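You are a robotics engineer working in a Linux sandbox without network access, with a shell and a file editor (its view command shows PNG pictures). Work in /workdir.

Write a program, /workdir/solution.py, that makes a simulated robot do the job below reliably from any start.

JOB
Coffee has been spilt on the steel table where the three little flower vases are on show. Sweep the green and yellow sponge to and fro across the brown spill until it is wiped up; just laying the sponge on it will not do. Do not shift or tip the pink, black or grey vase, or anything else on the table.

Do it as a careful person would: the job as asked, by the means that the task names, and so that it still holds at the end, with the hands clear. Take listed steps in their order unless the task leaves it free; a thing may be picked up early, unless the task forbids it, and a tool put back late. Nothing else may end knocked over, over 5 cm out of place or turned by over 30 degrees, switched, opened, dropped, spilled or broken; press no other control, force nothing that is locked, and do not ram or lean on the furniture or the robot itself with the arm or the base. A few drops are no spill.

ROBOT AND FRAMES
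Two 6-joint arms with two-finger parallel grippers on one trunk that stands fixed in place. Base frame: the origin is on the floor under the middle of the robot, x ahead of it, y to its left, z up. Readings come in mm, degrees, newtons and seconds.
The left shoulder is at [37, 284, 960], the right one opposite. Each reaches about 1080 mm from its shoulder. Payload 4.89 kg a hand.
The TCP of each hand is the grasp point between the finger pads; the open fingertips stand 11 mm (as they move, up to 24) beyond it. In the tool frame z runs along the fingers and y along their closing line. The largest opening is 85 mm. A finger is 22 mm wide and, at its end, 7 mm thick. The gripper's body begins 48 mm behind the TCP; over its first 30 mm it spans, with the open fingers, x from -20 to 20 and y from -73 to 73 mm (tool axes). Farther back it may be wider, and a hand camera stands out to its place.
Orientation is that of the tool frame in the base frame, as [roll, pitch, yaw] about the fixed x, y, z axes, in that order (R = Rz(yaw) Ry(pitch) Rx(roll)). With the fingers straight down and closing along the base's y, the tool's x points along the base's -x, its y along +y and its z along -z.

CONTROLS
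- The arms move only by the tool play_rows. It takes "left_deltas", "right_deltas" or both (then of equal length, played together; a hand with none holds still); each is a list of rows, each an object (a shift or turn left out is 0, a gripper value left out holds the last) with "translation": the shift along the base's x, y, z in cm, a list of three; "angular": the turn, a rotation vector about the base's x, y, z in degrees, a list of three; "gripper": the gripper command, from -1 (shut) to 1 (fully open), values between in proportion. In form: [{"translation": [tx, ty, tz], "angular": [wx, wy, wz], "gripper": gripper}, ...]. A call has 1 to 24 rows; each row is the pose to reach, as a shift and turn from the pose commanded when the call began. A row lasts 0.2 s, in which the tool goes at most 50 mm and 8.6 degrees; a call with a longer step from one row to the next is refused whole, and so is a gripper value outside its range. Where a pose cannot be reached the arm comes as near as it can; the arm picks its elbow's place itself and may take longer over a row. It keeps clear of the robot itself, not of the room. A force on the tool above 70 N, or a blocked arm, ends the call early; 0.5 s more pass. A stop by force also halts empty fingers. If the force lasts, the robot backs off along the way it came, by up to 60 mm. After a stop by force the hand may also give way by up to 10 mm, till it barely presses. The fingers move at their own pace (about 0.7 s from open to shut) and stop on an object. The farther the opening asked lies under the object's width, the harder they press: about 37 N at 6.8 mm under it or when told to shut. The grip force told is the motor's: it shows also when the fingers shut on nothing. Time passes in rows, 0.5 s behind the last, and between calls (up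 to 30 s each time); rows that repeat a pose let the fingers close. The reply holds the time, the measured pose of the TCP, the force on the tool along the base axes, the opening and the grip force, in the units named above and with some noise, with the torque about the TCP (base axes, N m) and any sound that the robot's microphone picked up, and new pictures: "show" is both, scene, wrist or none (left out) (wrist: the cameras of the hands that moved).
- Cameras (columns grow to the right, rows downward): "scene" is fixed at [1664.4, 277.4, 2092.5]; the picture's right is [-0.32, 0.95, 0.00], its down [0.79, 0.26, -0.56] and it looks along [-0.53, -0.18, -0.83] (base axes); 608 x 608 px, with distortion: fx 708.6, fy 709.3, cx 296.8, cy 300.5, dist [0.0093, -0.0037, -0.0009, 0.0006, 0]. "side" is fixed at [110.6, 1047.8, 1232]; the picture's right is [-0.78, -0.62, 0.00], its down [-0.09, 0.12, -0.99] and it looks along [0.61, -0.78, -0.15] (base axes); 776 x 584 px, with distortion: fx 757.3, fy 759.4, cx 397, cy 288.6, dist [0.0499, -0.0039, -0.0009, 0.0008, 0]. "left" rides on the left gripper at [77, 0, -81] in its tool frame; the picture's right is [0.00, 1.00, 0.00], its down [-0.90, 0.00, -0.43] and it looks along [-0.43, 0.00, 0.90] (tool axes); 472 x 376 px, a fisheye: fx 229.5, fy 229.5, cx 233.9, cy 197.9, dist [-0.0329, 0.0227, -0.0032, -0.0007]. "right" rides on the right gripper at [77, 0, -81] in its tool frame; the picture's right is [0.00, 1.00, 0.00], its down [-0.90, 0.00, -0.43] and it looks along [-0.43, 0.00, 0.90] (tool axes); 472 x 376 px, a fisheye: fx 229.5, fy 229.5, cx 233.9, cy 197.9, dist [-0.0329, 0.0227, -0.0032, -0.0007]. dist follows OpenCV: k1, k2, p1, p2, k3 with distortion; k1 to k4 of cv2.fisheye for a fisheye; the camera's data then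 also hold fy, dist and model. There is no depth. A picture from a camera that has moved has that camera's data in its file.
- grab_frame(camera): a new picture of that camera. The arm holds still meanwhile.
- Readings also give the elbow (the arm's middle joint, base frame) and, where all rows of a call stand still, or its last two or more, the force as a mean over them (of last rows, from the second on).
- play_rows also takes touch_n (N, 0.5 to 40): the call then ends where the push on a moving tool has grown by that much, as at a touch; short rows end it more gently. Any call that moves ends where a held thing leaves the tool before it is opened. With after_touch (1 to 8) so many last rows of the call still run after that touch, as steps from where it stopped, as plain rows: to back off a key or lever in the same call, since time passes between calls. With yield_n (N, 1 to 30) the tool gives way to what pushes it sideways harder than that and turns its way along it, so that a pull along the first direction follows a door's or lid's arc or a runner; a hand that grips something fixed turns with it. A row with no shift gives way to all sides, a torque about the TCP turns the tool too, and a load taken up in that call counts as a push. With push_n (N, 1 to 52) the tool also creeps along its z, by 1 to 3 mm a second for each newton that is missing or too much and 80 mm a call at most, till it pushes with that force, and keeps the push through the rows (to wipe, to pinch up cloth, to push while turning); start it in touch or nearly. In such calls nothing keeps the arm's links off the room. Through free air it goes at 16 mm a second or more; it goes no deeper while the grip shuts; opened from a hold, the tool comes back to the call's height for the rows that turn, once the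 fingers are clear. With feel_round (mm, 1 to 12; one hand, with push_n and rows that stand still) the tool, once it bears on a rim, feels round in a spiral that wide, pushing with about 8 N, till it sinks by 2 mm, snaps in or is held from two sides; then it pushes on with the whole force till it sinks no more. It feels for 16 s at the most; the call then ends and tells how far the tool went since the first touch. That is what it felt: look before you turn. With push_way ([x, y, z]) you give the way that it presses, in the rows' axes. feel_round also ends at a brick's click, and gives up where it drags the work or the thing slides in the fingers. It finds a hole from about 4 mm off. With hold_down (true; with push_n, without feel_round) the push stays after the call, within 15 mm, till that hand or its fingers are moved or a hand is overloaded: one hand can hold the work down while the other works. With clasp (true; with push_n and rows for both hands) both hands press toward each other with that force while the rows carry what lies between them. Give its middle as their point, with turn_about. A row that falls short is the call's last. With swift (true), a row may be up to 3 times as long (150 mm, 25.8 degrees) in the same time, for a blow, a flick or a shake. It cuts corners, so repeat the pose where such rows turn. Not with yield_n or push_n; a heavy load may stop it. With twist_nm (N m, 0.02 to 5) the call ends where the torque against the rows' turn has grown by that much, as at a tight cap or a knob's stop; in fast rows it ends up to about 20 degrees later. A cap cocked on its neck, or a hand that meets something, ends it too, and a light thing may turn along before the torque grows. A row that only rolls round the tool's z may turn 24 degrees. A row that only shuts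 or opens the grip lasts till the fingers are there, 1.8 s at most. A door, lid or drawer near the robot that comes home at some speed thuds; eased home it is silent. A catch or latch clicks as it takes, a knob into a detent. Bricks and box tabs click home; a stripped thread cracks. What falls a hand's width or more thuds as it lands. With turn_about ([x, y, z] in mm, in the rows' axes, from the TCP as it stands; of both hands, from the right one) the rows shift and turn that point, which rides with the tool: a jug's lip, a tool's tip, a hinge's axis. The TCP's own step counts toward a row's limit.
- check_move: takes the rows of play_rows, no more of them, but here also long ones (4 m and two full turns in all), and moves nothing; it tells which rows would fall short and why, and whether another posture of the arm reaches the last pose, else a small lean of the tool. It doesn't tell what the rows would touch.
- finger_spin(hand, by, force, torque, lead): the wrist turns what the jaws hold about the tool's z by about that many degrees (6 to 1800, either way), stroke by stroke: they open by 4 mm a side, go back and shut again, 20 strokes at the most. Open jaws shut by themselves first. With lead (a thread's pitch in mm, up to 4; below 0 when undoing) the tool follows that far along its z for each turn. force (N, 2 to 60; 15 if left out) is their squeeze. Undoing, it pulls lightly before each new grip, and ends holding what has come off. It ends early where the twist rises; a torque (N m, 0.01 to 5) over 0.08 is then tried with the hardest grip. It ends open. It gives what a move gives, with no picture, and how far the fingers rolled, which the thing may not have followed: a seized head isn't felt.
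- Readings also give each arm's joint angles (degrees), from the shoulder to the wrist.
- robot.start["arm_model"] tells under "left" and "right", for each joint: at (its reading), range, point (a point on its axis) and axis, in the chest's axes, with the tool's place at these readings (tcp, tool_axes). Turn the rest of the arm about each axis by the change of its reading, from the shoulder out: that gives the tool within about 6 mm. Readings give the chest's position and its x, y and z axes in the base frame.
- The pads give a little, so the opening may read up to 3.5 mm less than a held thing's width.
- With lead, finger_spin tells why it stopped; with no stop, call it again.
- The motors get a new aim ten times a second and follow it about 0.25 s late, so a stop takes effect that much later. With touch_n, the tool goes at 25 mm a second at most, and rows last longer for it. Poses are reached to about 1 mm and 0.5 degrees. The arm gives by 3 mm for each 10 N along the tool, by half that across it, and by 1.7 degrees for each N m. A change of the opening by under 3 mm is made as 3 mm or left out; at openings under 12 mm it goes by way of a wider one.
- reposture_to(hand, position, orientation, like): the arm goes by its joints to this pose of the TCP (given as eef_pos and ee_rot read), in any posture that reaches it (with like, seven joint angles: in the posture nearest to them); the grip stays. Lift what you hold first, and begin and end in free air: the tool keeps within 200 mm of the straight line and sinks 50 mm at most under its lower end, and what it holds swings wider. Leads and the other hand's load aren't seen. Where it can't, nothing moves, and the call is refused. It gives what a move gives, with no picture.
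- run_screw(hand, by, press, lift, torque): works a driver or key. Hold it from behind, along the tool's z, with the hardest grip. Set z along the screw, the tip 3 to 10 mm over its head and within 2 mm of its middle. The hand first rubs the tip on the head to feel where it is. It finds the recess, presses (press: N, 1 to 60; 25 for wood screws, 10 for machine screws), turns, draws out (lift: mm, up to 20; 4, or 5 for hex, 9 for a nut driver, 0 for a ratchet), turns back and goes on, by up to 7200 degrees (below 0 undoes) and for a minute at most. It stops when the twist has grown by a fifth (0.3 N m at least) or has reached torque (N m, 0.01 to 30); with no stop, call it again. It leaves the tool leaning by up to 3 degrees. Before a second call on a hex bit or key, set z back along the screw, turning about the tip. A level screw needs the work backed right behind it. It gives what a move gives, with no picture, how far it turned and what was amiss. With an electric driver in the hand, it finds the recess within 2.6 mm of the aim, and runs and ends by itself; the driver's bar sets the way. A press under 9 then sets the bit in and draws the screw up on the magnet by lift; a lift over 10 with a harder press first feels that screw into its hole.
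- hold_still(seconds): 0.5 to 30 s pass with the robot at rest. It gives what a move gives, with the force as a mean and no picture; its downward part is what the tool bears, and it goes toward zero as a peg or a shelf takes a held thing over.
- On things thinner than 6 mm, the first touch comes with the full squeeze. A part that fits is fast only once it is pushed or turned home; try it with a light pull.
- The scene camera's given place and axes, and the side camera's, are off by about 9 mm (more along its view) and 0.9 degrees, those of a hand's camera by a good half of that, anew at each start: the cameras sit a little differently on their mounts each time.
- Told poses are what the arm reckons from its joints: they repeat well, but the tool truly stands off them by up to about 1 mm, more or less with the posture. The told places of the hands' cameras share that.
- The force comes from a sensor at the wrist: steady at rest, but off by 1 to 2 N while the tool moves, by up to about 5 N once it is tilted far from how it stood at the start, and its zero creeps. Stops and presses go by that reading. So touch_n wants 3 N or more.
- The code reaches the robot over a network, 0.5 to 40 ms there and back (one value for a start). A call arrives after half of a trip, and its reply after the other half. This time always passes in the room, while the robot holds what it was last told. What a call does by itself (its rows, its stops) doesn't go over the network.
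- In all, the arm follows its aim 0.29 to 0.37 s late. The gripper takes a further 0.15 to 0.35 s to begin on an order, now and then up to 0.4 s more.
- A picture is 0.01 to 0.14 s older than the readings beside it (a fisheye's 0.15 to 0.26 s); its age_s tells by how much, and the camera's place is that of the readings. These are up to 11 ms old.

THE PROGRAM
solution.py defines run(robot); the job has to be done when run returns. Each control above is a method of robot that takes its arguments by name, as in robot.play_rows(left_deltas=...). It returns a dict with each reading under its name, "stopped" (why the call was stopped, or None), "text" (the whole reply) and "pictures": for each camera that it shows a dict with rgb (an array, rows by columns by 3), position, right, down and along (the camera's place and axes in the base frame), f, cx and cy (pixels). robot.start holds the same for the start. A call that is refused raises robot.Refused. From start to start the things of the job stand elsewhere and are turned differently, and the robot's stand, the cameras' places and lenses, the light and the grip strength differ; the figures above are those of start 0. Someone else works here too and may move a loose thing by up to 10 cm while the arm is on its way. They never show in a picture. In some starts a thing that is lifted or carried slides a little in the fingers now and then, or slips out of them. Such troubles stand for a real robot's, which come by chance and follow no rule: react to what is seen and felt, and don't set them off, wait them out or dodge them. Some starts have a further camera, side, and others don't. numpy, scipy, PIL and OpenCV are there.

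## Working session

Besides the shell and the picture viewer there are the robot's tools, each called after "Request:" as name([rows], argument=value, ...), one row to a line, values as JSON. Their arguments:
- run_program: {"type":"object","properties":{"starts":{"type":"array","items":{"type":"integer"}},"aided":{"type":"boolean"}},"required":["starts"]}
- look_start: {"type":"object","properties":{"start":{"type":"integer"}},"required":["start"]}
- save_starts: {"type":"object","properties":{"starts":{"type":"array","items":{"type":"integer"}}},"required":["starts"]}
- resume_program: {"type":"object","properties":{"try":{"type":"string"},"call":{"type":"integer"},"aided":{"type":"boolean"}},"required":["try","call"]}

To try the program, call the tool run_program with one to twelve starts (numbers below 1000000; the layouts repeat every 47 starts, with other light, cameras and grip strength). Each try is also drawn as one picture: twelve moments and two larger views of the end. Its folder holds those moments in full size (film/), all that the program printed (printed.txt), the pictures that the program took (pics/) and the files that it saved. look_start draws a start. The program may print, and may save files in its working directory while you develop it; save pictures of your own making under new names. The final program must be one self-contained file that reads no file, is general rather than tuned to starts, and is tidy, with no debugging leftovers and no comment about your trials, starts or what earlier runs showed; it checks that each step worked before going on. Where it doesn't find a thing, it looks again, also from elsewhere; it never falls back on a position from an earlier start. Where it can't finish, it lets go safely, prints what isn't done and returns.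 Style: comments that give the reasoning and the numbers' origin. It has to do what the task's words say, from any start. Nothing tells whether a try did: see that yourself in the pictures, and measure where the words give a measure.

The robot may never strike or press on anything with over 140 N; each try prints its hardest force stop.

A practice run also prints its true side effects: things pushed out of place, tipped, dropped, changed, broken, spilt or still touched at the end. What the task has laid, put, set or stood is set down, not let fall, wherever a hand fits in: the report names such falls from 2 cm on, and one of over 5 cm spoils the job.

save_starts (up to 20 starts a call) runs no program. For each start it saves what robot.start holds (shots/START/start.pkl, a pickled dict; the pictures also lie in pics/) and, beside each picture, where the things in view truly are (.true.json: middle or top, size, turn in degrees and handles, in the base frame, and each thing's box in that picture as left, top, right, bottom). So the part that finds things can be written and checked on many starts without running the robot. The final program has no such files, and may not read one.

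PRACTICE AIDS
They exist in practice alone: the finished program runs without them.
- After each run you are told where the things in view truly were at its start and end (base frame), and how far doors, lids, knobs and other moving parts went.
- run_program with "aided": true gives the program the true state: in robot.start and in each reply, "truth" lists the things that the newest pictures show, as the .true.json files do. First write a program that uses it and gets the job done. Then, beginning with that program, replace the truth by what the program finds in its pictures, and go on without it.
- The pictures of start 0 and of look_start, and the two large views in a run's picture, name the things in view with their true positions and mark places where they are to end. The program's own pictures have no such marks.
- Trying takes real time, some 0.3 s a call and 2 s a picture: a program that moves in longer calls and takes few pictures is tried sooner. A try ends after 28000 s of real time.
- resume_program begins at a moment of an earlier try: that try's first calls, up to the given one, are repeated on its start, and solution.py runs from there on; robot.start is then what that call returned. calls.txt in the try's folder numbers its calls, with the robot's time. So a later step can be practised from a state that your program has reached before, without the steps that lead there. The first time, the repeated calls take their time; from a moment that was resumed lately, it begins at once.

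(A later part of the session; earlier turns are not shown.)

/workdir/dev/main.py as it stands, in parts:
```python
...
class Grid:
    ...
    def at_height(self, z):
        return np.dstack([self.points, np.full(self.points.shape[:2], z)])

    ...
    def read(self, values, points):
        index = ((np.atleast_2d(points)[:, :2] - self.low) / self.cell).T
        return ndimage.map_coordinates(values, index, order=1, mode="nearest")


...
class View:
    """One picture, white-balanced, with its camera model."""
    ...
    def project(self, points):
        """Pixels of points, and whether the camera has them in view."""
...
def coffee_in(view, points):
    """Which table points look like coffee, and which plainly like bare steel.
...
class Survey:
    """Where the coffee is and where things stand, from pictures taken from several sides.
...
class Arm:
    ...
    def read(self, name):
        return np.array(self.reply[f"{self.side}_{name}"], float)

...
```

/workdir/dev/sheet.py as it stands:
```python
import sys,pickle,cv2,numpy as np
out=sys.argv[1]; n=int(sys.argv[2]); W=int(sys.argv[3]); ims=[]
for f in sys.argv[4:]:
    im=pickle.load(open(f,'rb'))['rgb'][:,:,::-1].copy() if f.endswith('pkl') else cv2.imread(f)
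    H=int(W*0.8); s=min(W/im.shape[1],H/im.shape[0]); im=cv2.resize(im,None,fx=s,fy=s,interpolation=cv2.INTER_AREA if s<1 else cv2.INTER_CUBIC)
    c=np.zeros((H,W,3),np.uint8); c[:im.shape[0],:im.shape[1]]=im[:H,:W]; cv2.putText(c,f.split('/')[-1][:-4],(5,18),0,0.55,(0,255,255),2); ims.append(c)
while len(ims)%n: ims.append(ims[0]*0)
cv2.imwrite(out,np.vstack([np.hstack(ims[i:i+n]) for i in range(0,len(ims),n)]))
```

```bash
cd /workdir; sed -n 300,600p dev/main.py
```

```text
                hue, saturation, value, seen = view.colours(points)
                coloured = (saturation > 0.22) & (value > 0.1) & ((hue < 19) | (hue > 190))
                shown, agreed = shown + seen, agreed & (coloured | ~seen)
            levels = levels + (agreed & (shown >= 2))
        wet = self.fine.read(self.fine.distance_to(self.coffee),
                             self.coarse.points.reshape(-1, 2)).reshape(levels.shape) < 8
        self.things = (levels >= 3) & ~wet
        self.room = self.coarse.distance_to(self.things)

    def clearance(self, points):
        return self.coarse.read(self.room, points).min()


def register(view, references, middle, table):
    """Shift of a fixed camera that lays its image of the spill on the hand cameras'.

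    The fixed camera's mount puts it off by up to 50 mm on the table, several times as much
    as the hands' cameras, and near the spill that error is a plain shift.
    """
    grid = Grid(middle - 160, middle + 160, 2.0)
    own, *others = (coffee_in(v, grid.at_height(table))[0].astype(np.float32)
                    for v in (view, *references))
    border = 35
    match = cv2.matchTemplate(np.pad(own, border), np.mean(others, 0) - 0.1, cv2.TM_CCORR)
    best = np.array(np.unravel_index(match.argmax(), match.shape))
    return np.append((border - best) * grid.cell, 0.0)


# ======================================================================================
# Moving
# ======================================================================================
class Arm:
    """One arm: its reach, and moves to poses given in the base frame."""

    def __init__(self, robot, side):
        self.robot, self.side, self.reply = robot, side, robot.start
        self.mirror = np.array([1.0, 1.0 if side == "left" else -1.0, 1.0])
        model = robot.start["arm_model"][side]
        joints = np.array(model["point"], float) + robot.start["chest position"]
        tcp = np.array(model["tcp"], float) + robot.start["chest position"]
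        across = np.array(model["axis"][1], float)
        self.base = joints[0]
        in_plane = joints - np.outer(joints @ across, across)
        # Upper arm and forearm in line, less 5 mm, which keeps the elbow bent by 13 degrees.
        self.stretch = (np.linalg.norm(in_plane[3] - in_plane[1])
                        + np.linalg.norm(in_plane[4] - in_plane[3]) - 5.0)
        self.offset = abs((joints[5] - joints[0]) @ across)     # of the hand from the arm's plane
        self.wrist = abs((joints[6] - joints[5]) @ model["axis"][5])
        self.hand = abs((tcp - joints[5]) @ model["axis"][6])
        self.aim = self.pose()
        self.parked = False

    def read(self, name):
        return np.array(self.reply[f"{self.side}_{name}"], float)

    def pose(self):
        return (self.read("eef_pos"),
                Rotation.from_euler("xyz", self.read("ee_rot"), degrees=True).as_matrix())

    def heading_to(self, point):
        return heading_of(point[:2] - self.base[:2])

    def forearm_end(self, position, axes):
        """Where the forearm ends with the tool in this pose (the arm's inverse kinematics)."""
        fingers = axes[:, 2] * self.mirror
        knuckle = (position - self.base) * self.mirror - self.hand * fingers
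        radius = np.sqrt(max(knuckle[0] ** 2 + knuckle[1] ** 2 - self.offset ** 2, 1.0))
        plane = heading_of(knuckle) + heading_of((radius, self.offset))
        across = np.append(unit(plane + 90), 0.0)
        link = np.cross(fingers, across)
        end = knuckle + self.offset * across - self.wrist * link / np.linalg.norm(link)
        return self.base + end * self.mirror

    def spare(self, position, axes):
        """Reach left over in this pose; negative where the arm is too short."""
        return self.stretch - np.linalg.norm(self.forearm_end(position, axes) - self.base)

    def play(self, poses, gap=None, pressing=False, **options):
        """Play poses as rows.  Returns why the robot stopped early, or None.

        Rows count from the commanded pose.  In free air that is the measured one; under a
        load the arm gives way, so there the last aim is carried on.
        """
        for first in range(0, len(poses), 24):
            position, axes = self.aim if pressing else self.pose()
            batch = poses[first:first + 24]
            rows = [{"translation": ((p - position) / 10).tolist(),
                     "angular": Rotation.from_matrix(a @ axes.T).as_rotvec(degrees=True).tolist()}
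                    for p, a in batch]
            if gap is not None:
                rows = [dict(row, gripper=2 * gap / OPEN - 1) for row in rows]
            self.reply = self.robot.play_rows(**{f"{self.side}_deltas": rows}, **options)
            self.parked = False
            self.aim = self.pose() if self.reply["stopped"] else batch[-1]
            if self.reply["stopped"]:
                return self.reply["stopped"]
        return None

    def move(self, *targets, step=42.0, pressing=False, **options):
        """Go through the target poses in straight lines, at most `step` mm a row."""
        position, axes = self.aim if pressing else self.pose()
        poses = []
        for goal, goal_axes in targets:
            turn = Rotation.from_matrix(goal_axes @ axes.T).as_rotvec(degrees=True)
            count = int(np.ceil(max(np.linalg.norm(goal - position) / step,
                                    np.linalg.norm(turn) / min(7.5, step / 4), 0.5)))
            poses += [(position + (goal - position) * i / count,
                       Rotation.from_rotvec(turn * i / count, degrees=True).as_matrix() @ axes)
                      for i in range(1, count + 1)]
            position, axes = goal, goal_axes
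        return self.play(poses, pressing=pressing, **options)

    def rest(self, gap=None):
        """Stand still for a few rows: the fingers get there, and the force comes as a mean."""
        return self.play([self.aim] * 3, gap=gap, pressing=True)

    def raised(self, position, axes, z):
        """This pose at height z, drawn in toward the base as far as the reach demands."""
        position = np.append(position[:2], z)
        while self.spare(position, axes) < 0 and np.linalg.norm((position - self.base)[:2]) > 400:
            position[:2] -= 5 * unit(self.heading_to(position))
        return position, axes

    def look(self):
        return View(self.robot.grab_frame(camera=self.side)["pictures"][self.side])


# ======================================================================================
# The job
# ======================================================================================
class Job:
    def __init__(self, robot):
        self.robot = robot
        self.arms = [Arm(robot, "left"), Arm(robot, "right")]
        self.table, self.table_felt = TABLE_GUESS, False
        self.place = None           # where the sponge lies, its yaw followed through all turns
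        self.home = None            # where it lay when it was first taken
        self.holder = None          # the arm whose fingers are round it
        self.hold = None            # (grip, the hand's yaw less the sponge's, look of the hold)
        self.spill = None           # middle of the spill
        self.outline = None         # all points where coffee has been seen
        self.scene_shift = None
        self.survey = None
        self.wiped = False

    # ---- Empty hands ------------------------------------------------------------------
    def travel(self, arm, position, axes):
        """Bring the empty hand to a pose by way of the travel height; the other makes room."""
        for other in self.arms:
            if other is not arm:
                self.park(other)
        self.fly(arm, position, axes)

    def fly(self, arm, position, axes):
        here, here_axes = arm.pose()
        safe = self.table + TRAVEL
        way = [arm.raised(here, here_axes, safe)] if here[2] < safe - 10 else []
        if position[2] < safe - 10:
            way.append(arm.raised(position, axes, safe))
        stopped = arm.move(*way, (position, axes), gap=OPEN)
        if stopped:
            raise Unfinished(f"the {arm.side} arm was stopped in free air ({stopped})")

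    def park(self, arm):
        """Straight ahead of its own shoulder, short of the table and clear of the other arm."""
        if not arm.parked:
            self.fly(arm, np.array([arm.base[0] + 460, arm.base[1], self.table + 250]),
                     hand_axes(0))
            arm.parked = True

    def look_at(self, arm, point, height, slant, swing=0.0):
        """A picture of a point on the table, as steep as the reach allows but `slant` at least.

        The point is kept 16 degrees ahead of the fingers' line, mid-picture and clear of them.
        """
        yaw = arm.heading_to(point) + swing
        for slant in np.arange(slant, 66, 3.0):
            axes = hand_axes(yaw, max(slant - 16, 0))
            camera = axes @ CAMERA
            behind = (height + camera[2]) * np.tan(np.radians(slant))
            position = np.append(point[:2] - behind * unit(yaw) - camera[:2], self.table + height)
            if arm.spare(position, axes) > 5:
                break
        self.travel(arm, *arm.raised(position, axes, position[2]))
        return arm.look()

    def fixed_view(self, name="scene"):
        return View(self.robot.grab_frame(camera=name)["pictures"][name])

    def search(self, detect, what):
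        """Find something roughly: in the fixed cameras, else with the hands along the table."""
        for arm in self.arms:
            self.park(arm)
        for name in ("scene", "side"):
            if name in self.robot.start["pictures"]:
                found = detect(self.fixed_view(name), self.table)
                if found is not None:
                    return found
        for y, distance in product((0, -300, 300, -600, 600), (800, 1000)):
            point = np.array([distance, y], float)
            found = detect(self.look_at(self.nearest(point), point, 280, 25), self.table)
            if found is not None:
                return found
        raise Unfinished(f"{what} was not found")

    def nearest(self, point):
        return min(self.arms, key=lambda arm: np.linalg.norm(point[:2] - arm.base[:2]))

    # ---- Looking ----------------------------------------------------------------------
    def note_place(self, seen):
        """Take a sighting over; it cannot tell the sponge's ends apart, the last place can."""
        if self.place is not None:
            seen[2] = self.place[2] + wrapped(seen[2] - self.place[2], 180)
        self.place = seen

    def locate_sponge(self, arm=None):
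        """Measure the sponge's place with a hand's camera, searching if it is not where it was."""
        for attempt in range(4):
            if self.place is None or attempt:
                self.note_place(self.search(partial(sponge_in, rough=True), "the sponge"))
            if arm is None or attempt:
                arm = self.nearest(self.place)
            swing = (0, 0, 25, -25)[attempt]
            seen = sponge_in(self.look_at(arm, self.place, TRAVEL, 12, swing), self.table)
            if seen is not None:
                self.note_place(seen)
                return
        raise Unfinished("the sponge could not be made out from near")

    def look_over_table(self):
        """Survey the spill with the fixed camera and with both hands."""
        for arm in self.arms:
            self.park(arm)
        scene = self.fixed_view()
        wiper = self.nearest(self.spill)
        other = next(arm for arm in self.arms if arm is not wiper)
        # 200 mm up and 30 degrees short of the spill, the hands stay well off the flowers.
        hands = [self.look_at(arm, self.spill, 200, 30) for arm in (other, wiper)]
        if self.scene_shift is None:
            self.scene_shift = register(scene, hands, self.spill, self.table)
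        scene.position += self.scene_shift
        self.survey = Survey([scene, *hands], self.spill, self.table)
        spots = self.survey.spots
        self.outline = spots if self.outline is None else np.vstack([self.outline, spots])
        print(f"coffee seen: {self.survey.area:.0f} mm2")

    # ---- Planning grips ---------------------------------------------------------------
    def hand_pose(self, place, grip, flip=0.0, lift=0.0):
        """The tool's pose on a sponge at this place; flip 180 takes it from its other end."""
        yaw = place[2] + flip
        axes = hand_axes(yaw, grip.pitch, grip.lean)
        z = self.table + TIP_CLEARANCE + tip_drop(axes, TIP_HOLDING, HOLD) + lift
        return np.append(place[:2] - grip.back * unit(yaw), z), axes

    def hand_clearance(self, arm, position, axes):
        """Room between things on the table and the fingers, camera, wrist and forearm."""
        parts = [((0, 48, 0), 10), ((0, -48, 0), 10), ((0, 58, -60), 20), ((0, -58, -60), 20),
                 ((85, 0, -90), 20), ((0, 0, -100), 45)]
        points = [position + axes @ point for point, _ in parts] + [arm.forearm_end(position, axes)]
        radii = np.array([radius for _, radius in parts] + [70])
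        points = np.array(points)
        low = points[:, 2] - radii < self.table + TRAVEL - 20
        room = self.survey.coarse.read(self.survey.room, points) - radii
        return room[low].min()

    def grip_cost(self, arm, place, grip, flip):
        """How awkward a grip is, or None where it cannot be had."""
        yaw = wrapped(place[2] + flip)
        # The hand comes from the robot's side, never from among the things beyond.
        if abs(wrapped(yaw - arm.heading_to(place))) > 100 or (grip.pitch and abs(yaw) > 92):
            return None
        position, axes = self.hand_pose(place, grip, flip)
        spare = min(arm.spare(position + (0, 0, lift), axes) for lift in (0, CARRY + 15))
        if spare < 0:
            return None
        cramped = max(KEEP_OFF - self.hand_clearance(arm, position, axes), 0)
        return (0.4 * grip.pitch + 0.5 * grip.back + 4 * abs(grip.lean)
                + max(25 - spare, 0) + 5 * cramped)

    def wiping_flip(self, wiper, place):
        """From which end the wiping arm can take the sponge at this place, or None."""
        flip = 0.0 if abs(wrapped(place[2] - wiper.heading_to(place))) < 90 else 180.0
        if abs(wrapped(place[2] + flip - wiper.heading_to(place))) > 65:
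            return None
        position, axes = self.hand_pose(place, WIPING_GRIP, flip)
        usable = (self.grip_cost(wiper, place, WIPING_GRIP, flip) is not None
                  and self.hand_clearance(wiper, position, axes) > KEEP_OFF)
        return flip if usable else None

    def is_free(self, place):
        """Whether the sponge can lie here: off other things, and not hiding any of the spill."""
        return (self.survey.clearance(sponge_points(place)) > 2 * KEEP_OFF
                and beyond_sponge(self.outline[::5], place).min() > 60)

    def resting_places(self, wiper):
        """Free places where the wiping arm can take the sponge, the nearest first.

        None lies nearer to the robot than the sponge or the spill did: so far there is table.
        """
        first = self.place if self.home is None else self.home
        front = min(first[0], self.outline[:, 0].min())
```

```bash
cd /workdir; cat runs/006_start37/printed.txt | cut -c1-230
```

```text
  .    2.1 l park<search                n 7 [519.5, 419.8, 1099.8] [-180, 0, -180] e[-0.5, -0.1, -0.2] F[0.0, -0.4, 0.2] g85.1/0.1 el103 
  .    4.2 r park<search                n 7 [519.8, -420.0, 1100.5] [-180, 0, 180] e[-0.2, 0.1, 0.5] F[-0.1, 0.0, -0.4] g85.1/0.0 el102 
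  .    8.4 r look_at<look_over_table    n15 [900.9, 57.4, 1049.0] [-180, 32, -150] e[-0.5, 0.1, -1.0] F[-0.9, -1.1, -0.1] g85.1/0.2 el34 
  .   12.1 r park<look_at               n15 [520.0, -420.0, 1099.9] [180, 0, 180] e[0.0, 0.1, -0.1] F[0.3, -0.5, -0.3] g85.1/0.2 el103 
  .   15.3 l look_at<look_over_table    n13 [949.8, 152.0, 1049.8] [180, 20, 163] e[0.4, -0.2, -0.2] F[0.6, -0.2, 0.7] g85.1/0.1 el26 
coffee seen: 12427 mm2
  .   19.1 l park<search                n13 [520.0, 420.3, 1099.9] [180, 1, 180] e[0.0, 0.4, -0.1] F[-0.1, 0.0, -0.2] g85.1/0.0 el103 
  sponge_in True [1509. -524. 1963.] [ 904.4 -317.5  155.3] table 850.0
  .   22.1 r look_at<locate_sponge      n10 [904.2, -318.0, 1020.2] [-180, 1, -173] e[0.6, -0.4, 0.2] F[-0.6, 0.0, 0.4] g85.1/0.0 el28 
  sponge_in False [ 826. -328. 1100.] [ 893.  -316.7  155.7] table 850.0
right hand moves the sponge from [ 893. -317.  156.] to [ 893. -202.  143.]
  take right Grip(pitch=0, back=0, lean=0) 180.0 [ 893.  -316.7  155.7]
  .   24.8 r take<_take                 n 7 [893.2, -316.8, 946.8] [180, 0, 156] e[0.2, -0.1, 0.7] F[-0.2, -0.1, 0.3] g85.1/0.0 el42 
  sponge_in False [ 823. -286. 1028.] [ 889.4 -312.7  155.3] table 850.0
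  .   26.1 r take<_take                 n 3 [892.7, -316.5, 905.1] [180, 0, 156] e[-0.3, 0.2, 0.1] F[-0.3, -0.5, 0.6] g85.1/0.0 el47 
  .   29.3 r take<_take                 n15 [892.7, -316.8, 860.1] [-180, 0, 156] e[-0.3, -0.1, 14.1] F[-0.3, -0.1, 1.2] g85.1/0.5 el49 stopped in row 14 (right hand): the force on the tool changed by as much as was asked; the com
  .   30.3 r take<_take                 n 2 [893.6, -316.5, 879.8] [-180, 0, 156] e[0.6, 0.2, 0.6] F[-0.4, -0.1, -0.4] g85.1/0.2 el47 
  .   31.2 r take<_take                 n 1 [893.2, -316.6, 874.9] [180, 0, 156] e[0.2, 0.1, -0.3] F[0.3, -0.5, -0.2] g85.1/0.1 el49 
  .   33.0 r take<_take                 n 3 [893.3, -316.7, 877.2] [180, 0, 156] e[0.3, -0.0, 2.0] F[0.0, 0.2, 3.8] g47.5/7.1 el49 
  .   34.2 r take<_take                 n 3 [893.3, -316.7, 877.2] [180, 0, 156] e[0.3, -0.0, 2.0] F[0.2, 0.4, 3.4] g47.5/7.3 el49 
  mark [223. 231. 152.]
  .   35.5 r carry<relocate             n 3 [893.1, -316.4, 898.2] [-180, 0, 156] e[-0.2, 0.3, -2.0] F[0.4, 0.1, -0.6] g46.8/6.4 el46 
  .   37.1 r carry<relocate             n 5 [892.4, -201.8, 899.3] [180, 0, 143] e[-0.6, -0.2, -0.9] F[0.0, 0.1, -0.2] g46.8/6.0 el39 
  .   38.6 r carry<relocate             n 4 [893.5, -201.7, 877.9] [180, 0, 143] e[0.5, -0.1, 2.7] F[-0.9, 0.0, 3.5] g47.2/6.8 el40 
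  .   40.4 r release<relocate           n 3 [893.3, -201.5, 875.7] [180, 0, 143] e[0.3, 0.1, 0.5] F[-0.1, -0.1, 0.4] g85.1/0.0 el40 
  .   41.6 r release<relocate           n 3 [893.3, -201.7, 915.5] [180, 0, 143] e[0.0, -0.2, -0.2] F[0.2, 0.4, -0.1] g85.1/0.1 el36 
  .   45.1 r park<look_at               n14 [519.2, -420.0, 1098.7] [-180, 0, -180] e[-0.8, 0.1, -0.4] F[0.3, 0.1, -0.1] g85.1/0.1 el103 
  .   49.1 l look_at<locate_sponge      n16 [825.9, -152.0, 1019.2] [180, 26, 143] e[-0.7, -0.2, 0.1] F[-0.1, -0.4, 0.8] g85.1/0.1 el32 
  sponge_in False [ 740.  -88. 1058.] [ 883.8 -198.   142.9] table 849.1
  lanes [([920.0, 83.0, 163.0], [953.0, 189.0, 163.0]), ([950.0, 68.0, 163.0], [989.0, 195.0, 163.0]), ([982.0, 58.0, 163.0], [1021.0, 185.0, 163.0]), ([1013.0, 49.0, 163.0], [1026.0, 184.0, 163.0]), ([1047.0, 48.0, 163.0], [1028.
  take left Grip(pitch=45.0, back=22.0, lean=0.0) 180.0 [ 883.8 -198.   142.9]
  .   51.0 l take<_take                 n 5 [866.8, -184.5, 947.5] [180, 45, 143] e[0.6, 0.2, 0.8] F[1.4, -0.9, 1.5] g85.1/0.0 el43 
  sponge_in False [ 776. -116.  949.] None table 849.1
taking the sponge anew: the sponge is not under the hand
  .   55.6 l park<look_at               n19 [520.1, 419.5, 1099.2] [-180, 0, 180] e[0.1, -0.4, 0.1] F[-0.4, 0.4, -0.2] g85.1/0.0 el103 
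  .   58.4 r look_at<locate_sponge      n11 [883.8, -197.3, 1019.7] [-180, 2, -165] e[0.9, 0.9, 0.6] F[0.1, -0.1, -0.1] g85.1/0.0 el27 
  sponge_in False [ 808. -219. 1099.] [ 891.3 -206.7  143.7] table 849.1
  lanes [([920.0, 83.0, 163.0], [953.0, 189.0, 163.0]), ([950.0, 68.0, 163.0], [989.0, 195.0, 163.0]), ([982.0, 58.0, 163.0], [1021.0, 185.0, 163.0]), ([1013.0, 49.0, 163.0], [1026.0, 184.0, 163.0]), ([1047.0, 48.0, 163.0], [1028.
  take left Grip(pitch=45.0, back=22.0, lean=0.0) 180.0 [ 891.3 -206.7  143.7]
  .   61.7 r park<take                  n11 [519.4, -421.0, 1098.6] [180, 0, -180] e[-0.6, -0.9, -0.5] F[0.4, 0.2, -0.5] g85.1/0.0 el103 
  .   66.1 l take<_take                 n19 [873.3, -194.0, 946.0] [180, 45, 144] e[-0.2, -0.3, -0.7] F[0.8, -0.9, 1.1] g85.1/0.1 el38 
  sponge_in False [ 781. -127.  948.] [ 884.5 -198.8  142.7] table 849.1
  .   67.5 l take<_take                 n 3 [873.9, -193.1, 909.2] [-180, 45, 144] e[0.4, 0.6, 0.5] F[1.0, -0.7, 1.1] g85.1/0.0 el40 
  .   69.9 l take<_take                 n 9 [873.4, -193.5, 876.5] [-180, 45, 144] e[-0.1, 0.2, -0.2] F[1.0, -1.0, 1.6] g85.1/0.2 el41 
  .   71.8 l take<_take                 n 3 [873.1, -193.3, 878.0] [-180, 45, 144] e[-0.4, 0.4, 1.3] F[0.4, -0.1, 3.8] g46.8/6.6 el41 
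  .   73.0 l take<_take                 n 3 [873.1, -193.3, 878.0] [-180, 45, 144] e[-0.4, 0.4, 1.3] F[0.5, -0.4, 3.8] g46.8/6.9 el41 
  mark [230. 248. 120.]
  .   74.3 l carry<wipe                 n 3 [873.0, -193.0, 899.7] [-180, 45, 144] e[-0.1, 0.3, -2.0] F[1.4, -0.6, 0.0] g46.4/5.5 el40 
  .   77.7 l carry<wipe                 n13 [851.3, 103.5, 902.1] [-180, 45, 163] e[0.0, -0.4, 0.4] F[1.5, -1.0, 0.7] g46.4/5.7 el86 
  .   78.7 l carry<wipe                 n 2 [851.7, 103.6, 888.3] [180, 45, 162] e[0.4, -0.3, -0.4] F[2.0, -0.9, 1.1] g46.4/5.2 el86 
  .   79.9 l wipe<wipe_once             n 3 [851.7, 103.5, 888.4] [180, 45, 162] e[0.4, -0.4, -0.3] F[1.7, -1.1, 1.2] g46.4/5.0 el86 
  .   81.6 l press<wipe                 n 5 [851.6, 103.6, 878.1] [180, 45, 162] e[0.3, -0.3, 1.4] F[1.8, -0.5, 4.1] g46.8/6.0 el86 
  .   83.0 l press<wipe                 n 4 [851.7, 103.5, 876.9] [179, 45, 162] e[0.4, -0.4, 3.0] F[1.5, -0.7, 6.9] g47.2/6.5 el86 
  mark [230. 251. 119.]
  .   87.7 l wipe<wipe_once             n20 [899.6, 90.3, 876.2] [179, 45, 162] e[0.6, 1.1, 2.3] F[2.5, 1.4, 4.7] g46.8/6.7 el75 
  mark [229. 252. 118.]
  .   93.0 l wipe<wipe_once             n23 [930.1, 75.6, 876.2] [179, 45, 162] e[1.0, 0.9, 2.3] F[2.0, 1.5, 5.1] g46.8/6.9 el67 
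  mark [230. 252. 118.]
  .   98.3 l wipe<wipe_once             n23 [961.1, 65.9, 876.3] [179, 45, 162] e[0.5, 0.9, 2.4] F[2.2, 1.2, 4.3] g46.8/6.8 el58 
  mark [229. 253. 117.]
  .  105.0 l wipe<wipe_once             n27 [992.7, 55.8, 876.2] [179, 45, 162] e[0.6, 0.6, 2.3] F[2.4, 1.7, 5.0] g46.8/6.5 el47 
  mark [229. 252. 117.]
  .  111.8 l wipe<wipe_once             n27 [1027.1, 56.1, 876.0] [179, 45, 162] e[0.7, 1.5, 2.1] F[2.3, 1.9, 4.7] g46.8/6.9 el34 
  mark [229. 252. 117.]
  .  115.2 l wipe<wipe_once             n14 [1071.6, 92.9, 876.4] [179, 45, 162] e[1.0, 0.3, 2.5] F[2.1, 1.7, 4.5] g46.8/6.6 el14 
  mark [229. 252. 117.]
  .  121.7 l wipe<wipe_once             n25 [1118.1, 337.5, 875.9] [179, 45, 162] e[0.4, 1.4, 2.0] F[1.8, 1.7, 5.4] g46.8/6.9 el14 
  mark [229. 253. 116.]
  .  124.2 l wipe<wipe_once             n 9 [1118.6, 337.5, 875.9] [179, 45, 162] e[0.9, 1.4, 2.0] F[1.3, 1.8, 4.5] g46.8/6.2 el13 
  mark [229. 253. 117.]
  .  129.7 l wipe<wipe_once             n24 [1066.4, 143.8, 875.7] [180, 45, 162] e[0.7, -0.6, 1.8] F[3.2, -2.4, 4.8] g46.8/6.4 el29 
  mark [230. 253. 115.]
  .  136.8 l wipe<wipe_once             n29 [1007.7, 181.8, 875.4] [180, 45, 162] e[0.5, -0.2, 1.5] F[3.3, -1.8, 4.8] g46.8/6.4 el56 
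  mark [230. 253. 117.]
  .  143.1 l wipe<wipe_once             n25 [1005.2, 189.6, 875.3] [180, 45, 162] e[0.6, -0.5, 1.4] F[2.0, -3.1, 5.8] g46.8/6.5 el57 
  mark [230. 254. 116.]
  .  148.0 l wipe<wipe_once             n21 [1000.0, 191.4, 875.5] [180, 45, 162] e[0.2, -0.2, 1.6] F[0.9, -2.8, 5.0] g46.8/7.2 el58 
  mark [230. 255. 115.]
  .  153.3 l wipe<wipe_once             n23 [968.3, 200.8, 875.5] [180, 45, 162] e[0.0, -0.6, 1.6] F[1.0, -2.8, 5.7] g46.8/6.5 el67 
  mark [230. 254. 116.]
  .  157.8 l wipe<wipe_once             n19 [931.9, 194.8, 875.4] [180, 45, 162] e[-0.1, -1.0, 1.5] F[1.0, -3.7, 5.6] g46.8/6.9 el76 
  mark [230. 255. 116.]
  .  159.2 l carry<wipe_once            n 3 [931.9, 196.2, 899.7] [-180, 45, 163] e[0.0, 1.4, -2.0] F[1.0, -0.6, 0.2] g46.4/5.7 el75 
  .  163.2 l carry<wipe_once            n17 [874.4, -194.2, 902.2] [180, 45, 144] e[0.9, -0.5, 0.5] F[1.5, -0.1, 1.0] g46.4/5.8 el40 
  .  164.9 l carry<wipe_once            n 4 [873.2, -193.4, 878.0] [180, 45, 143] e[-0.3, 0.3, 1.3] F[0.4, -0.6, 3.6] g46.8/6.4 el41 
  .  166.8 l release<wipe_once          n 3 [873.0, -193.2, 876.8] [180, 45, 143] e[-0.5, 0.5, 0.1] F[0.4, -0.5, 1.2] g84.8/0.0 el41 
  .  168.0 l release<wipe_once          n 3 [873.1, -193.3, 916.4] [180, 45, 143] e[0.1, -0.1, -0.4] F[1.3, -0.7, 0.4] g84.8/0.0 el40 
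  .  172.6 l park<look_over_table       n20 [519.9, 419.0, 1099.0] [-180, 0, -180] e[-0.1, -0.9, -0.1] F[-0.5, 0.7, 0.2] g84.8/0.0 el103 
  .  177.3 r look_at<look_over_table    n15 [892.7, 64.0, 1050.2] [-180, 29, -150] e[0.7, -0.6, 1.1] F[-0.6, -0.1, -0.7] g85.1/0.1 el29 
  .  181.9 r park<look_at               n15 [520.1, -420.2, 1098.2] [180, 0, -180] e[0.1, -0.1, -0.9] F[0.0, -0.2, 0.0] g85.1/0.1 el103 
  .  185.0 l look_at<look_over_table    n12 [936.4, 148.2, 1049.9] [180, 17, 163] e[-0.0, -0.4, 0.8] F[0.1, 0.6, 0.6] g84.8/0.1 el25 
coffee seen: 0 mm2
  .  188.8 l park<look_at               n12 [519.8, 420.4, 1097.7] [-180, 0, 180] e[-0.2, 0.5, -1.4] F[-0.4, 0.8, -0.4] g84.8/0.0 el103 
  .  191.8 r look_at<locate_sponge      n11 [889.7, -205.8, 1018.5] [-180, 2, -166] e[-0.3, 0.9, -0.6] F[0.1, 0.2, -0.1] g85.1/0.0 el26 
  sponge_in False [ 813. -226. 1097.] [ 891.2 -215.8  144.8] table 849.1
right hand moves the sponge from [ 891. -216.  145.] to [ 893. -317.  156.]
  take right Grip(pitch=0, back=0, lean=0) 180.0 [ 891.2 -215.8  144.8]
  .  194.4 r take<_take                 n 9 [891.8, -216.4, 946.0] [-180, 0, 145] e[0.6, -0.6, 0.8] F[0.6, 0.1, -0.2] g85.1/0.0 el35 
  sponge_in False [ 829. -173. 1027.] [ 885.5 -211.7  144.1] table 849.1
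  .  195.8 r take<_take                 n 3 [891.1, -215.8, 904.0] [-180, 0, 145] e[-0.1, -0.0, -0.1] F[-0.2, 0.2, -0.1] g85.1/0.1 el40 
  .  198.0 r take<_take                 n 8 [891.0, -216.0, 875.1] [-180, 0, 144] e[-0.2, -0.2, -0.1] F[0.0, 0.0, -0.1] g85.1/0.0 el42 
  .  200.1 r take<_take                 n 3 [891.4, -215.3, 877.4] [180, 0, 144] e[0.2, 0.5, 2.2] F[-0.2, -0.1, 3.3] g46.8/7.3 el42 
  .  201.3 r take<_take                 n 3 [891.4, -215.3, 877.4] [180, 0, 144] e[0.2, 0.5, 2.2] F[-0.1, 0.5, 2.8] g46.8/7.5 el42 
  mark [223. 226. 153.]
  .  202.6 r carry<relocate             n 3 [891.5, -215.6, 898.4] [-180, 0, 144] e[0.1, -0.3, -1.8] F[-0.1, -0.3, -1.0] g46.4/6.2 el40 
  .  204.2 r carry<relocate             n 5 [892.5, -317.1, 900.3] [180, 0, 155] e[-0.5, -0.4, 0.1] F[0.2, -0.2, -0.3] g46.4/5.6 el47 
  .  205.7 r carry<relocate             n 4 [893.4, -316.3, 877.6] [180, 0, 156] e[0.4, 0.4, 2.4] F[0.1, 0.3, 4.7] g46.8/7.0 el48 
  .  208.3 r release<relocate           n 3 [893.3, -316.3, 878.0] [180, 0, 156] e[0.3, 0.4, 2.8] F[0.3, 0.0, -0.1] g85.1/0.1 el48 
  .  209.6 r release<relocate           n 3 [893.5, -316.6, 914.5] [180, 0, 156] e[0.2, -0.3, -3.5] F[0.3, -0.1, -0.6] g85.1/0.0 el45 
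  .  211.8 r look_at<locate_sponge      n 8 [902.5, -315.0, 1019.0] [-180, 0, -173] e[-0.6, 0.1, -0.1] F[-0.3, 0.0, -0.7] g85.1/0.0 el25 
  sponge_in False [ 826. -325. 1101.] [ 888.  -322.3  157.5] table 849.1
the coffee is wiped up and the sponge is back in its place
  .  214.7 r park<run                   n10 [520.0, -419.6, 1099.1] [-180, 0, -180] e[0.0, 0.5, 0.0] F[0.5, 0.1, -0.3] g85.1/0.0 el103 
```

View /workdir/runs/006_start37/film.png

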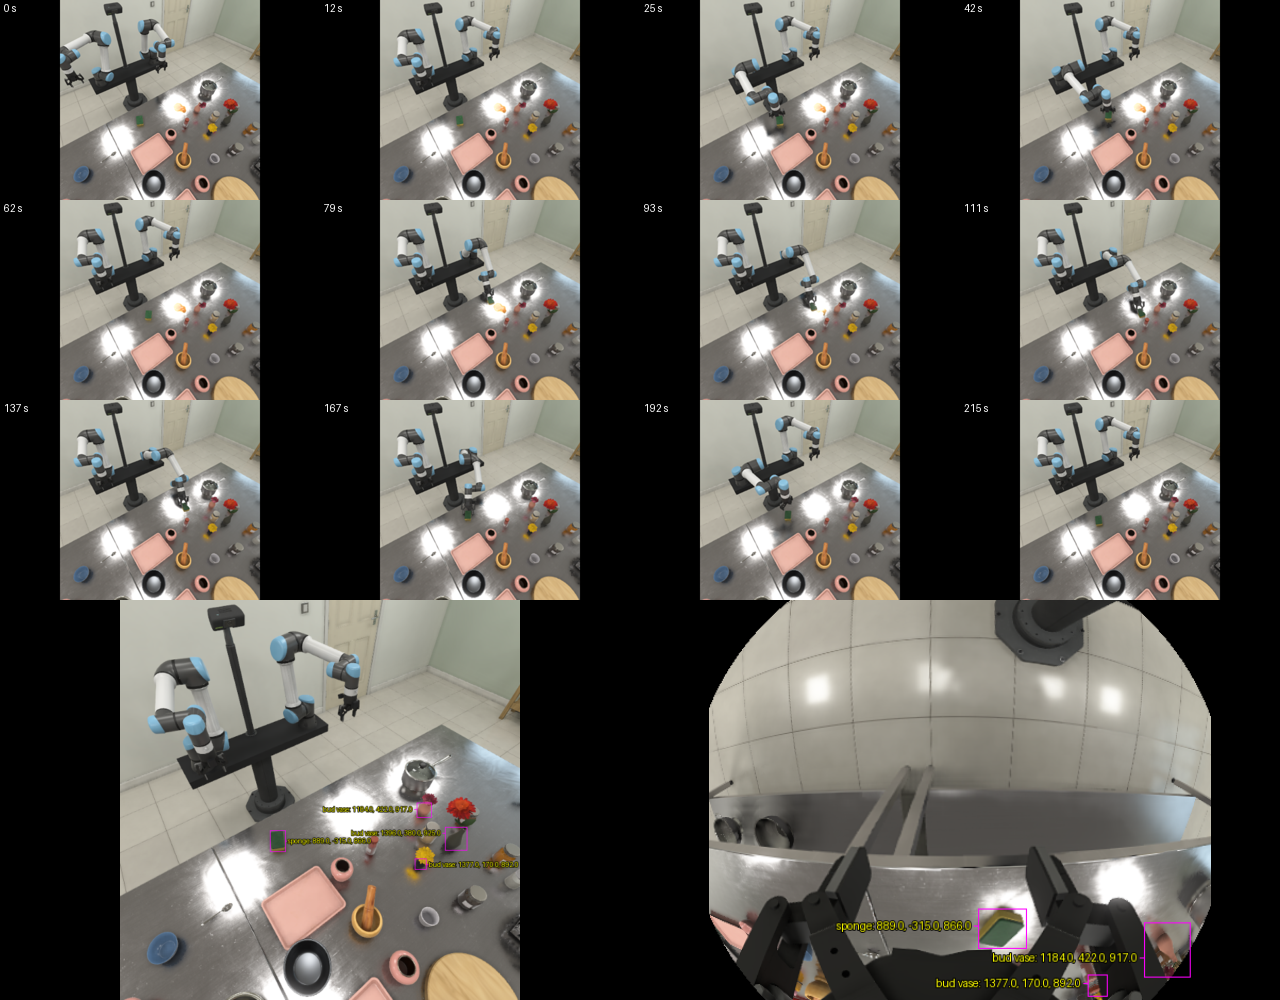

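```bash
cd /workdir; cat > dev/sv.py <<'EOF'
import sys,pickle,numpy as np,cv2
sys.path.insert(0,'/workdir/dev')
import main as M
from PIL import Image
def load(f):
    d=pickle.load(open(f,'rb'))
    vs=[]
    for p,pos in zip(d['pics'],d['pos']):
        v=M.View(p); v.position=np.array(pos); vs.append(v)
    return vs,d['middle'],d['table']
def ortho(v,g,z):
    px,seen=v.project(g.at_height(z))
    im=cv2.remap(v.rgb,px,None,cv2.INTER_LINEAR).clip(0,255).astype(np.uint8); im[~seen]//=4
    return im
def up(im): return np.ascontiguousarray(im[::-1,::-1])
if __name__=='__main__':
    rows=[]
    for f in sys.argv[2:]:
        vs,mid,table=load(f)
        S=M.Survey(vs,mid,table)
        g=S.fine
        tiles=[]
        for v in vs:
            im=ortho(v,g,table)
            b,_=M.coffee_in(v,g.at_height(table))
            cs,_=cv2.findContours(b.astype(np.uint8),cv2.RETR_LIST,cv2.CHAIN_APPROX_NONE)
            im2=im.copy(); cv2.drawContours(im2,cs,-1,(0,255,0),1)
            tiles.append(up(im2))
        m=np.zeros_like(im); m[S.coffee]=(200,120,0)
        th=S.coarse.read(S.things.astype(float),g.points.reshape(-1,2)).reshape(S.coffee.shape)>0.5
        m[th]=(255,0,255)
        tiles.append(up(m))
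        rows.append(np.hstack(tiles))
        print(f,mid,S.area)
    out=np.vstack(rows)
    out=cv2.resize(out,None,fx=1.3,fy=1.3,interpolation=cv2.INTER_LINEAR)
    Image.fromarray(out).save(sys.argv[1])
EOF
python dev/sv.py /tmp/a.png runs/006_start37/survey0.pkl runs/006_start37/survey1.pkl; python dev/sheet.py /tmp/b.png 3 520 runs/006_start37/pics/004_scene.png runs/006_start37/pics/006_right.png runs/006_start37/pics/010_left.png runs/006_start37/pics/037_left.png runs/006_start37/pics/047_left.png runs/006_start37/pics/119_left.png
```

```text
runs/006_start37/survey0.pkl [1027.36883629  128.765286  ] 12426.75
runs/006_start37/survey1.pkl [1001.60783684  128.43312956] 0.0
```

View /tmp/a.png

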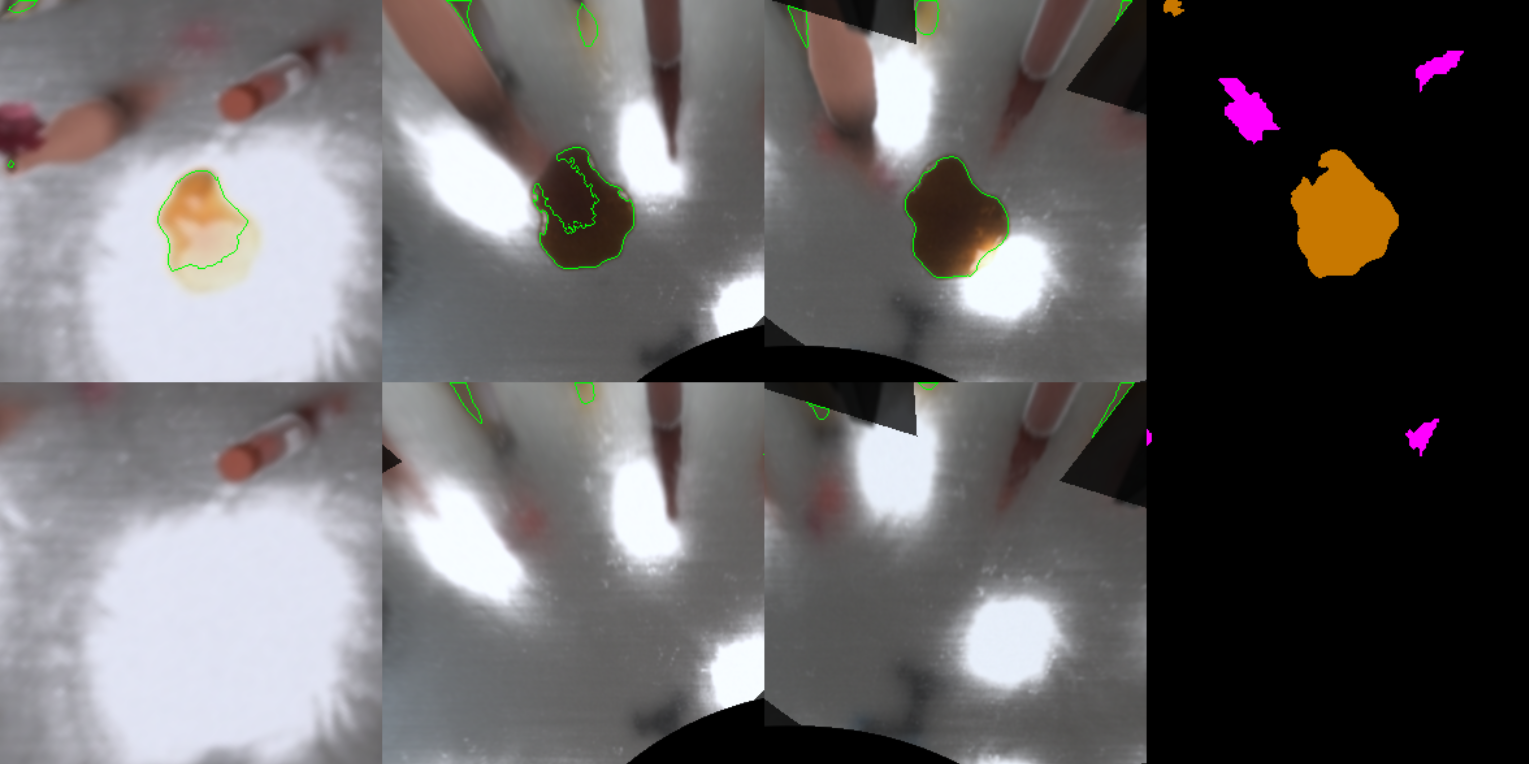

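View /tmp/b.png

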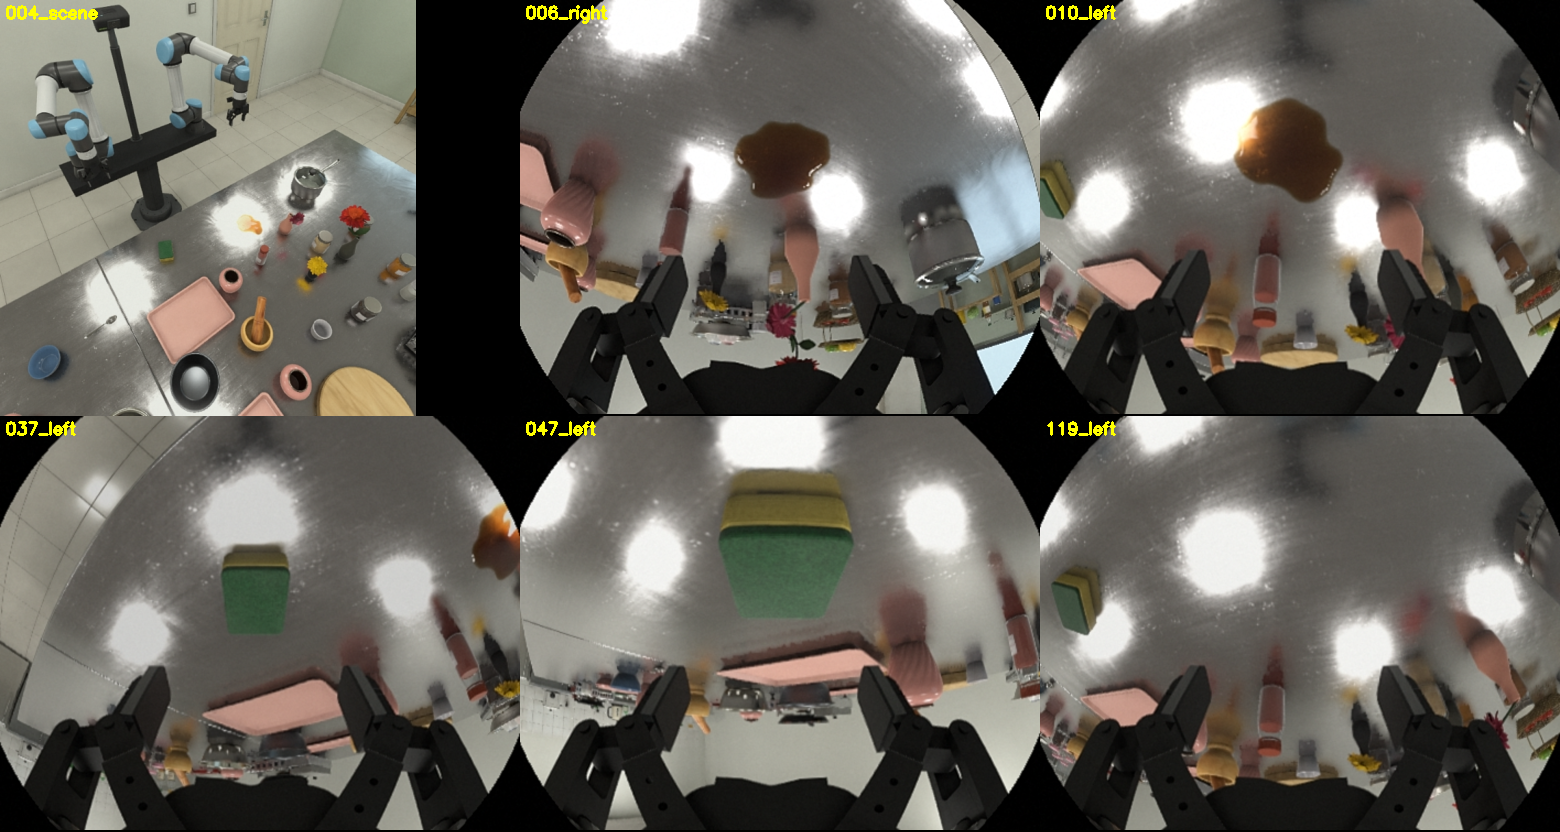

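```bash
cd /workdir; grep -v "^  \. " runs/006_start31/printed.txt | cut -c1-400; ls runs/006_start31/*.pkl; python dev/sv.py /tmp/a.png runs/006_start31/survey*.pkl; ls runs/006_start31/pics/*.png | tr '\n' ' ' | sed 's/runs.006_start31.pics.//g'
```

```text
coffee seen: 14078 mm2
  sponge_in True [1119. -617. 1674.] [1024.6 -184.5  123.9] table 850.0
  sponge_in False [ 870. -224. 1070.] [1004.7 -181.   123.5] table 850.0
right hand moves the sponge from [1005. -181.  124.] to [ 942. -113.  119.]
  take right Grip(pitch=30, back=0, lean=12) 180.0 [1004.7 -181.   123.5]
  sponge_in False [935. -97. 986.] [1004.  -172.5  123.9] table 850.0
  mark [234. 229. 177.]
  sponge_in False [ 794.  -22. 1065.] [ 948.7 -111.4  117.9] table 849.3
  lanes [([873.0, 37.0, 159.0], [918.0, 150.0, 159.0]), ([905.0, 22.0, 159.0], [954.0, 146.0, 159.0]), ([938.0, 10.0, 159.0], [986.0, 133.0, 159.0]), ([970.0, -3.0, 159.0], [1019.0, 120.0, 159.0]), ([1006.0, -8.0, 159.0], [1043.0, 103.0, 159.0]), ([1029.0, 42.0, 159.0], [1043.0, 100.0, 159.0])]
  take left Grip(pitch=45.0, back=22.0, lean=0.0) 180.0 [ 948.7 -111.4  117.9]
  sponge_in False [886.   9. 948.] [ 947.6 -110.5  117.8] table 849.3
  mark [237. 273. 113.]
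  mark [237. 274. 113.]
  mark [236. 274. 112.]
  mark [234. 275. 112.]
  mark [235. 275. 112.]
  mark [235. 275. 112.]
  mark [235. 275. 113.]
  mark [235. 275. 112.]
  mark [235. 275. 112.]
  mark [234. 275. 111.]
  mark [234. 275. 111.]
  mark [235. 275. 111.]
  mark [234. 275. 112.]
  mark [234. 275. 112.]
coffee seen: 520 mm2
  sponge_in False [ 836. -151. 1085.] [ 946.2 -115.   117.4] table 849.3
  lanes [([906.0, -112.0, 153.0], [933.0, -58.0, 153.0]), ([933.0, -126.0, 153.0], [961.0, -73.0, 153.0])]
  take left Grip(pitch=45.0, back=22.0, lean=0.0) 180.0 [ 946.2 -115.   117.4]
  sponge_in False [884.   5. 950.] None table 849.3
taking the sponge anew: the sponge is not under the hand
  sponge_in False [ 834. -154. 1086.] [ 949.6 -112.9  117.5] table 849.3
  lanes [([906.0, -112.0, 153.0], [933.0, -58.0, 153.0]), ([933.0, -126.0, 153.0], [961.0, -73.0, 153.0])]
  take left Grip(pitch=45.0, back=22.0, lean=0.0) 180.0 [ 949.6 -112.9  117.5]
  sponge_in False [887.   7. 949.] None table 849.3
taking the sponge anew: the sponge is not under the hand
  sponge_in False [ 825. -158. 1082.] [ 945.2 -116.7  117.1] table 849.3
  lanes [([906.0, -112.0, 153.0], [933.0, -58.0, 153.0]), ([933.0, -126.0, 153.0], [961.0, -73.0, 153.0])]
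  take left Grip(pitch=45.0, back=22.0, lean=0.0) 180.0 [ 945.2 -116.7  117.1]
  sponge_in False [883.   4. 951.] None table 849.3
taking the sponge anew: the sponge is not under the hand
  sponge_in False [ 832. -155. 1085.] [ 945.9 -116.1  117.2] table 849.3
  lanes [([906.0, -112.0, 153.0], [933.0, -58.0, 153.0]), ([933.0, -126.0, 153.0], [961.0, -73.0, 153.0])]
  take left Grip(pitch=45.0, back=22.0, lean=0.0) 180.0 [ 945.9 -116.1  117.2]
  sponge_in False [883.   4. 950.] None table 849.3
taking the sponge anew: the sponge is not under the hand
  sponge_in False [ 834. -156. 1085.] [ 945.5 -116.2  117.3] table 849.3
  lanes [([906.0, -112.0, 153.0], [933.0, -58.0, 153.0]), ([933.0, -126.0, 153.0], [961.0, -73.0, 153.0])]
  take left Grip(pitch=45.0, back=22.0, lean=0.0) 180.0 [ 945.5 -116.2  117.3]
  sponge_in False [884.   4. 949.] None table 849.3
taking the sponge anew: the sponge is not under the hand
  sponge_in False [ 833. -156. 1085.] [ 946.  -116.5  117.3] table 849.3
  lanes [([906.0, -112.0, 153.0], [933.0, -58.0, 153.0]), ([933.0, -126.0, 153.0], [961.0, -73.0, 153.0])]
  take left Grip(pitch=45.0, back=22.0, lean=0.0) 180.0 [ 946.  -116.5  117.3]
  sponge_in False [884.   4. 951.] None table 849.3
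taking the sponge anew: the sponge is not under the hand
  sponge_in False [ 833. -156. 1086.] [ 946.1 -115.9  117.3] table 849.3
  lanes [([906.0, -112.0, 153.0], [933.0, -58.0, 153.0]), ([933.0, -126.0, 153.0], [961.0, -73.0, 153.0])]
  take left Grip(pitch=45.0, back=22.0, lean=0.0) 180.0 [ 946.1 -115.9  117.3]
  sponge_in False [884.   4. 950.] None table 849.3
taking the sponge anew: the sponge is not under the hand
  sponge_in False [ 834. -155. 1086.] [ 948.7 -113.4  117.4] table 849.3
  lanes [([906.0, -112.0, 153.0], [933.0, -58.0, 153.0]), ([933.0, -126.0, 153.0], [961.0, -73.0, 153.0])]
  take left Grip(pitch=45.0, back=22.0, lean=0.0) 180.0 [ 948.7 -113.4  117.4]
  sponge_in False [887.   7. 949.] None table 849.3
taking the sponge anew: the sponge is not under the hand
  sponge_in False [ 835. -153. 1085.] [ 946.  -115.8  117.5] table 849.3
not done: the sponge could not be held
runs/006_start31/lanes0.pkl
runs/006_start31/lanes1.pkl
runs/006_start31/survey0.pkl
runs/006_start31/survey1.pkl
runs/006_start31/survey0.pkl [971.51396648  69.7150838 ] 14078.25
runs/006_start31/survey1.pkl [960.38027621  66.9875786 ] 519.75
000_left.png 000_right.png 000_scene.png 000_side.png 003_scene.png 004_scene.png 006_right.png 010_left.png 013_scene.png 015_right.png 018_right.png 026_right.png 037_left.png 039_left.png 045_left.png 054_left.png 057_left.png 060_left.png 063_left.png 066_left.png 068_left.png 071_left.png 073_left.png 076_left.png 078_left.png 081_left.png 083_left.png 086_left.png 094_scene.png 096_right.png 100_left.png 103_right.png 107_left.png 111_right.png 114_left.png 118_right.png 122_left.png 125_right.png 129_left.png 133_right.png 136_left.png 140_right.png 143_left.png 147_right.png 150_left.png 154_right.png 157_left.png 161_right.png 
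```

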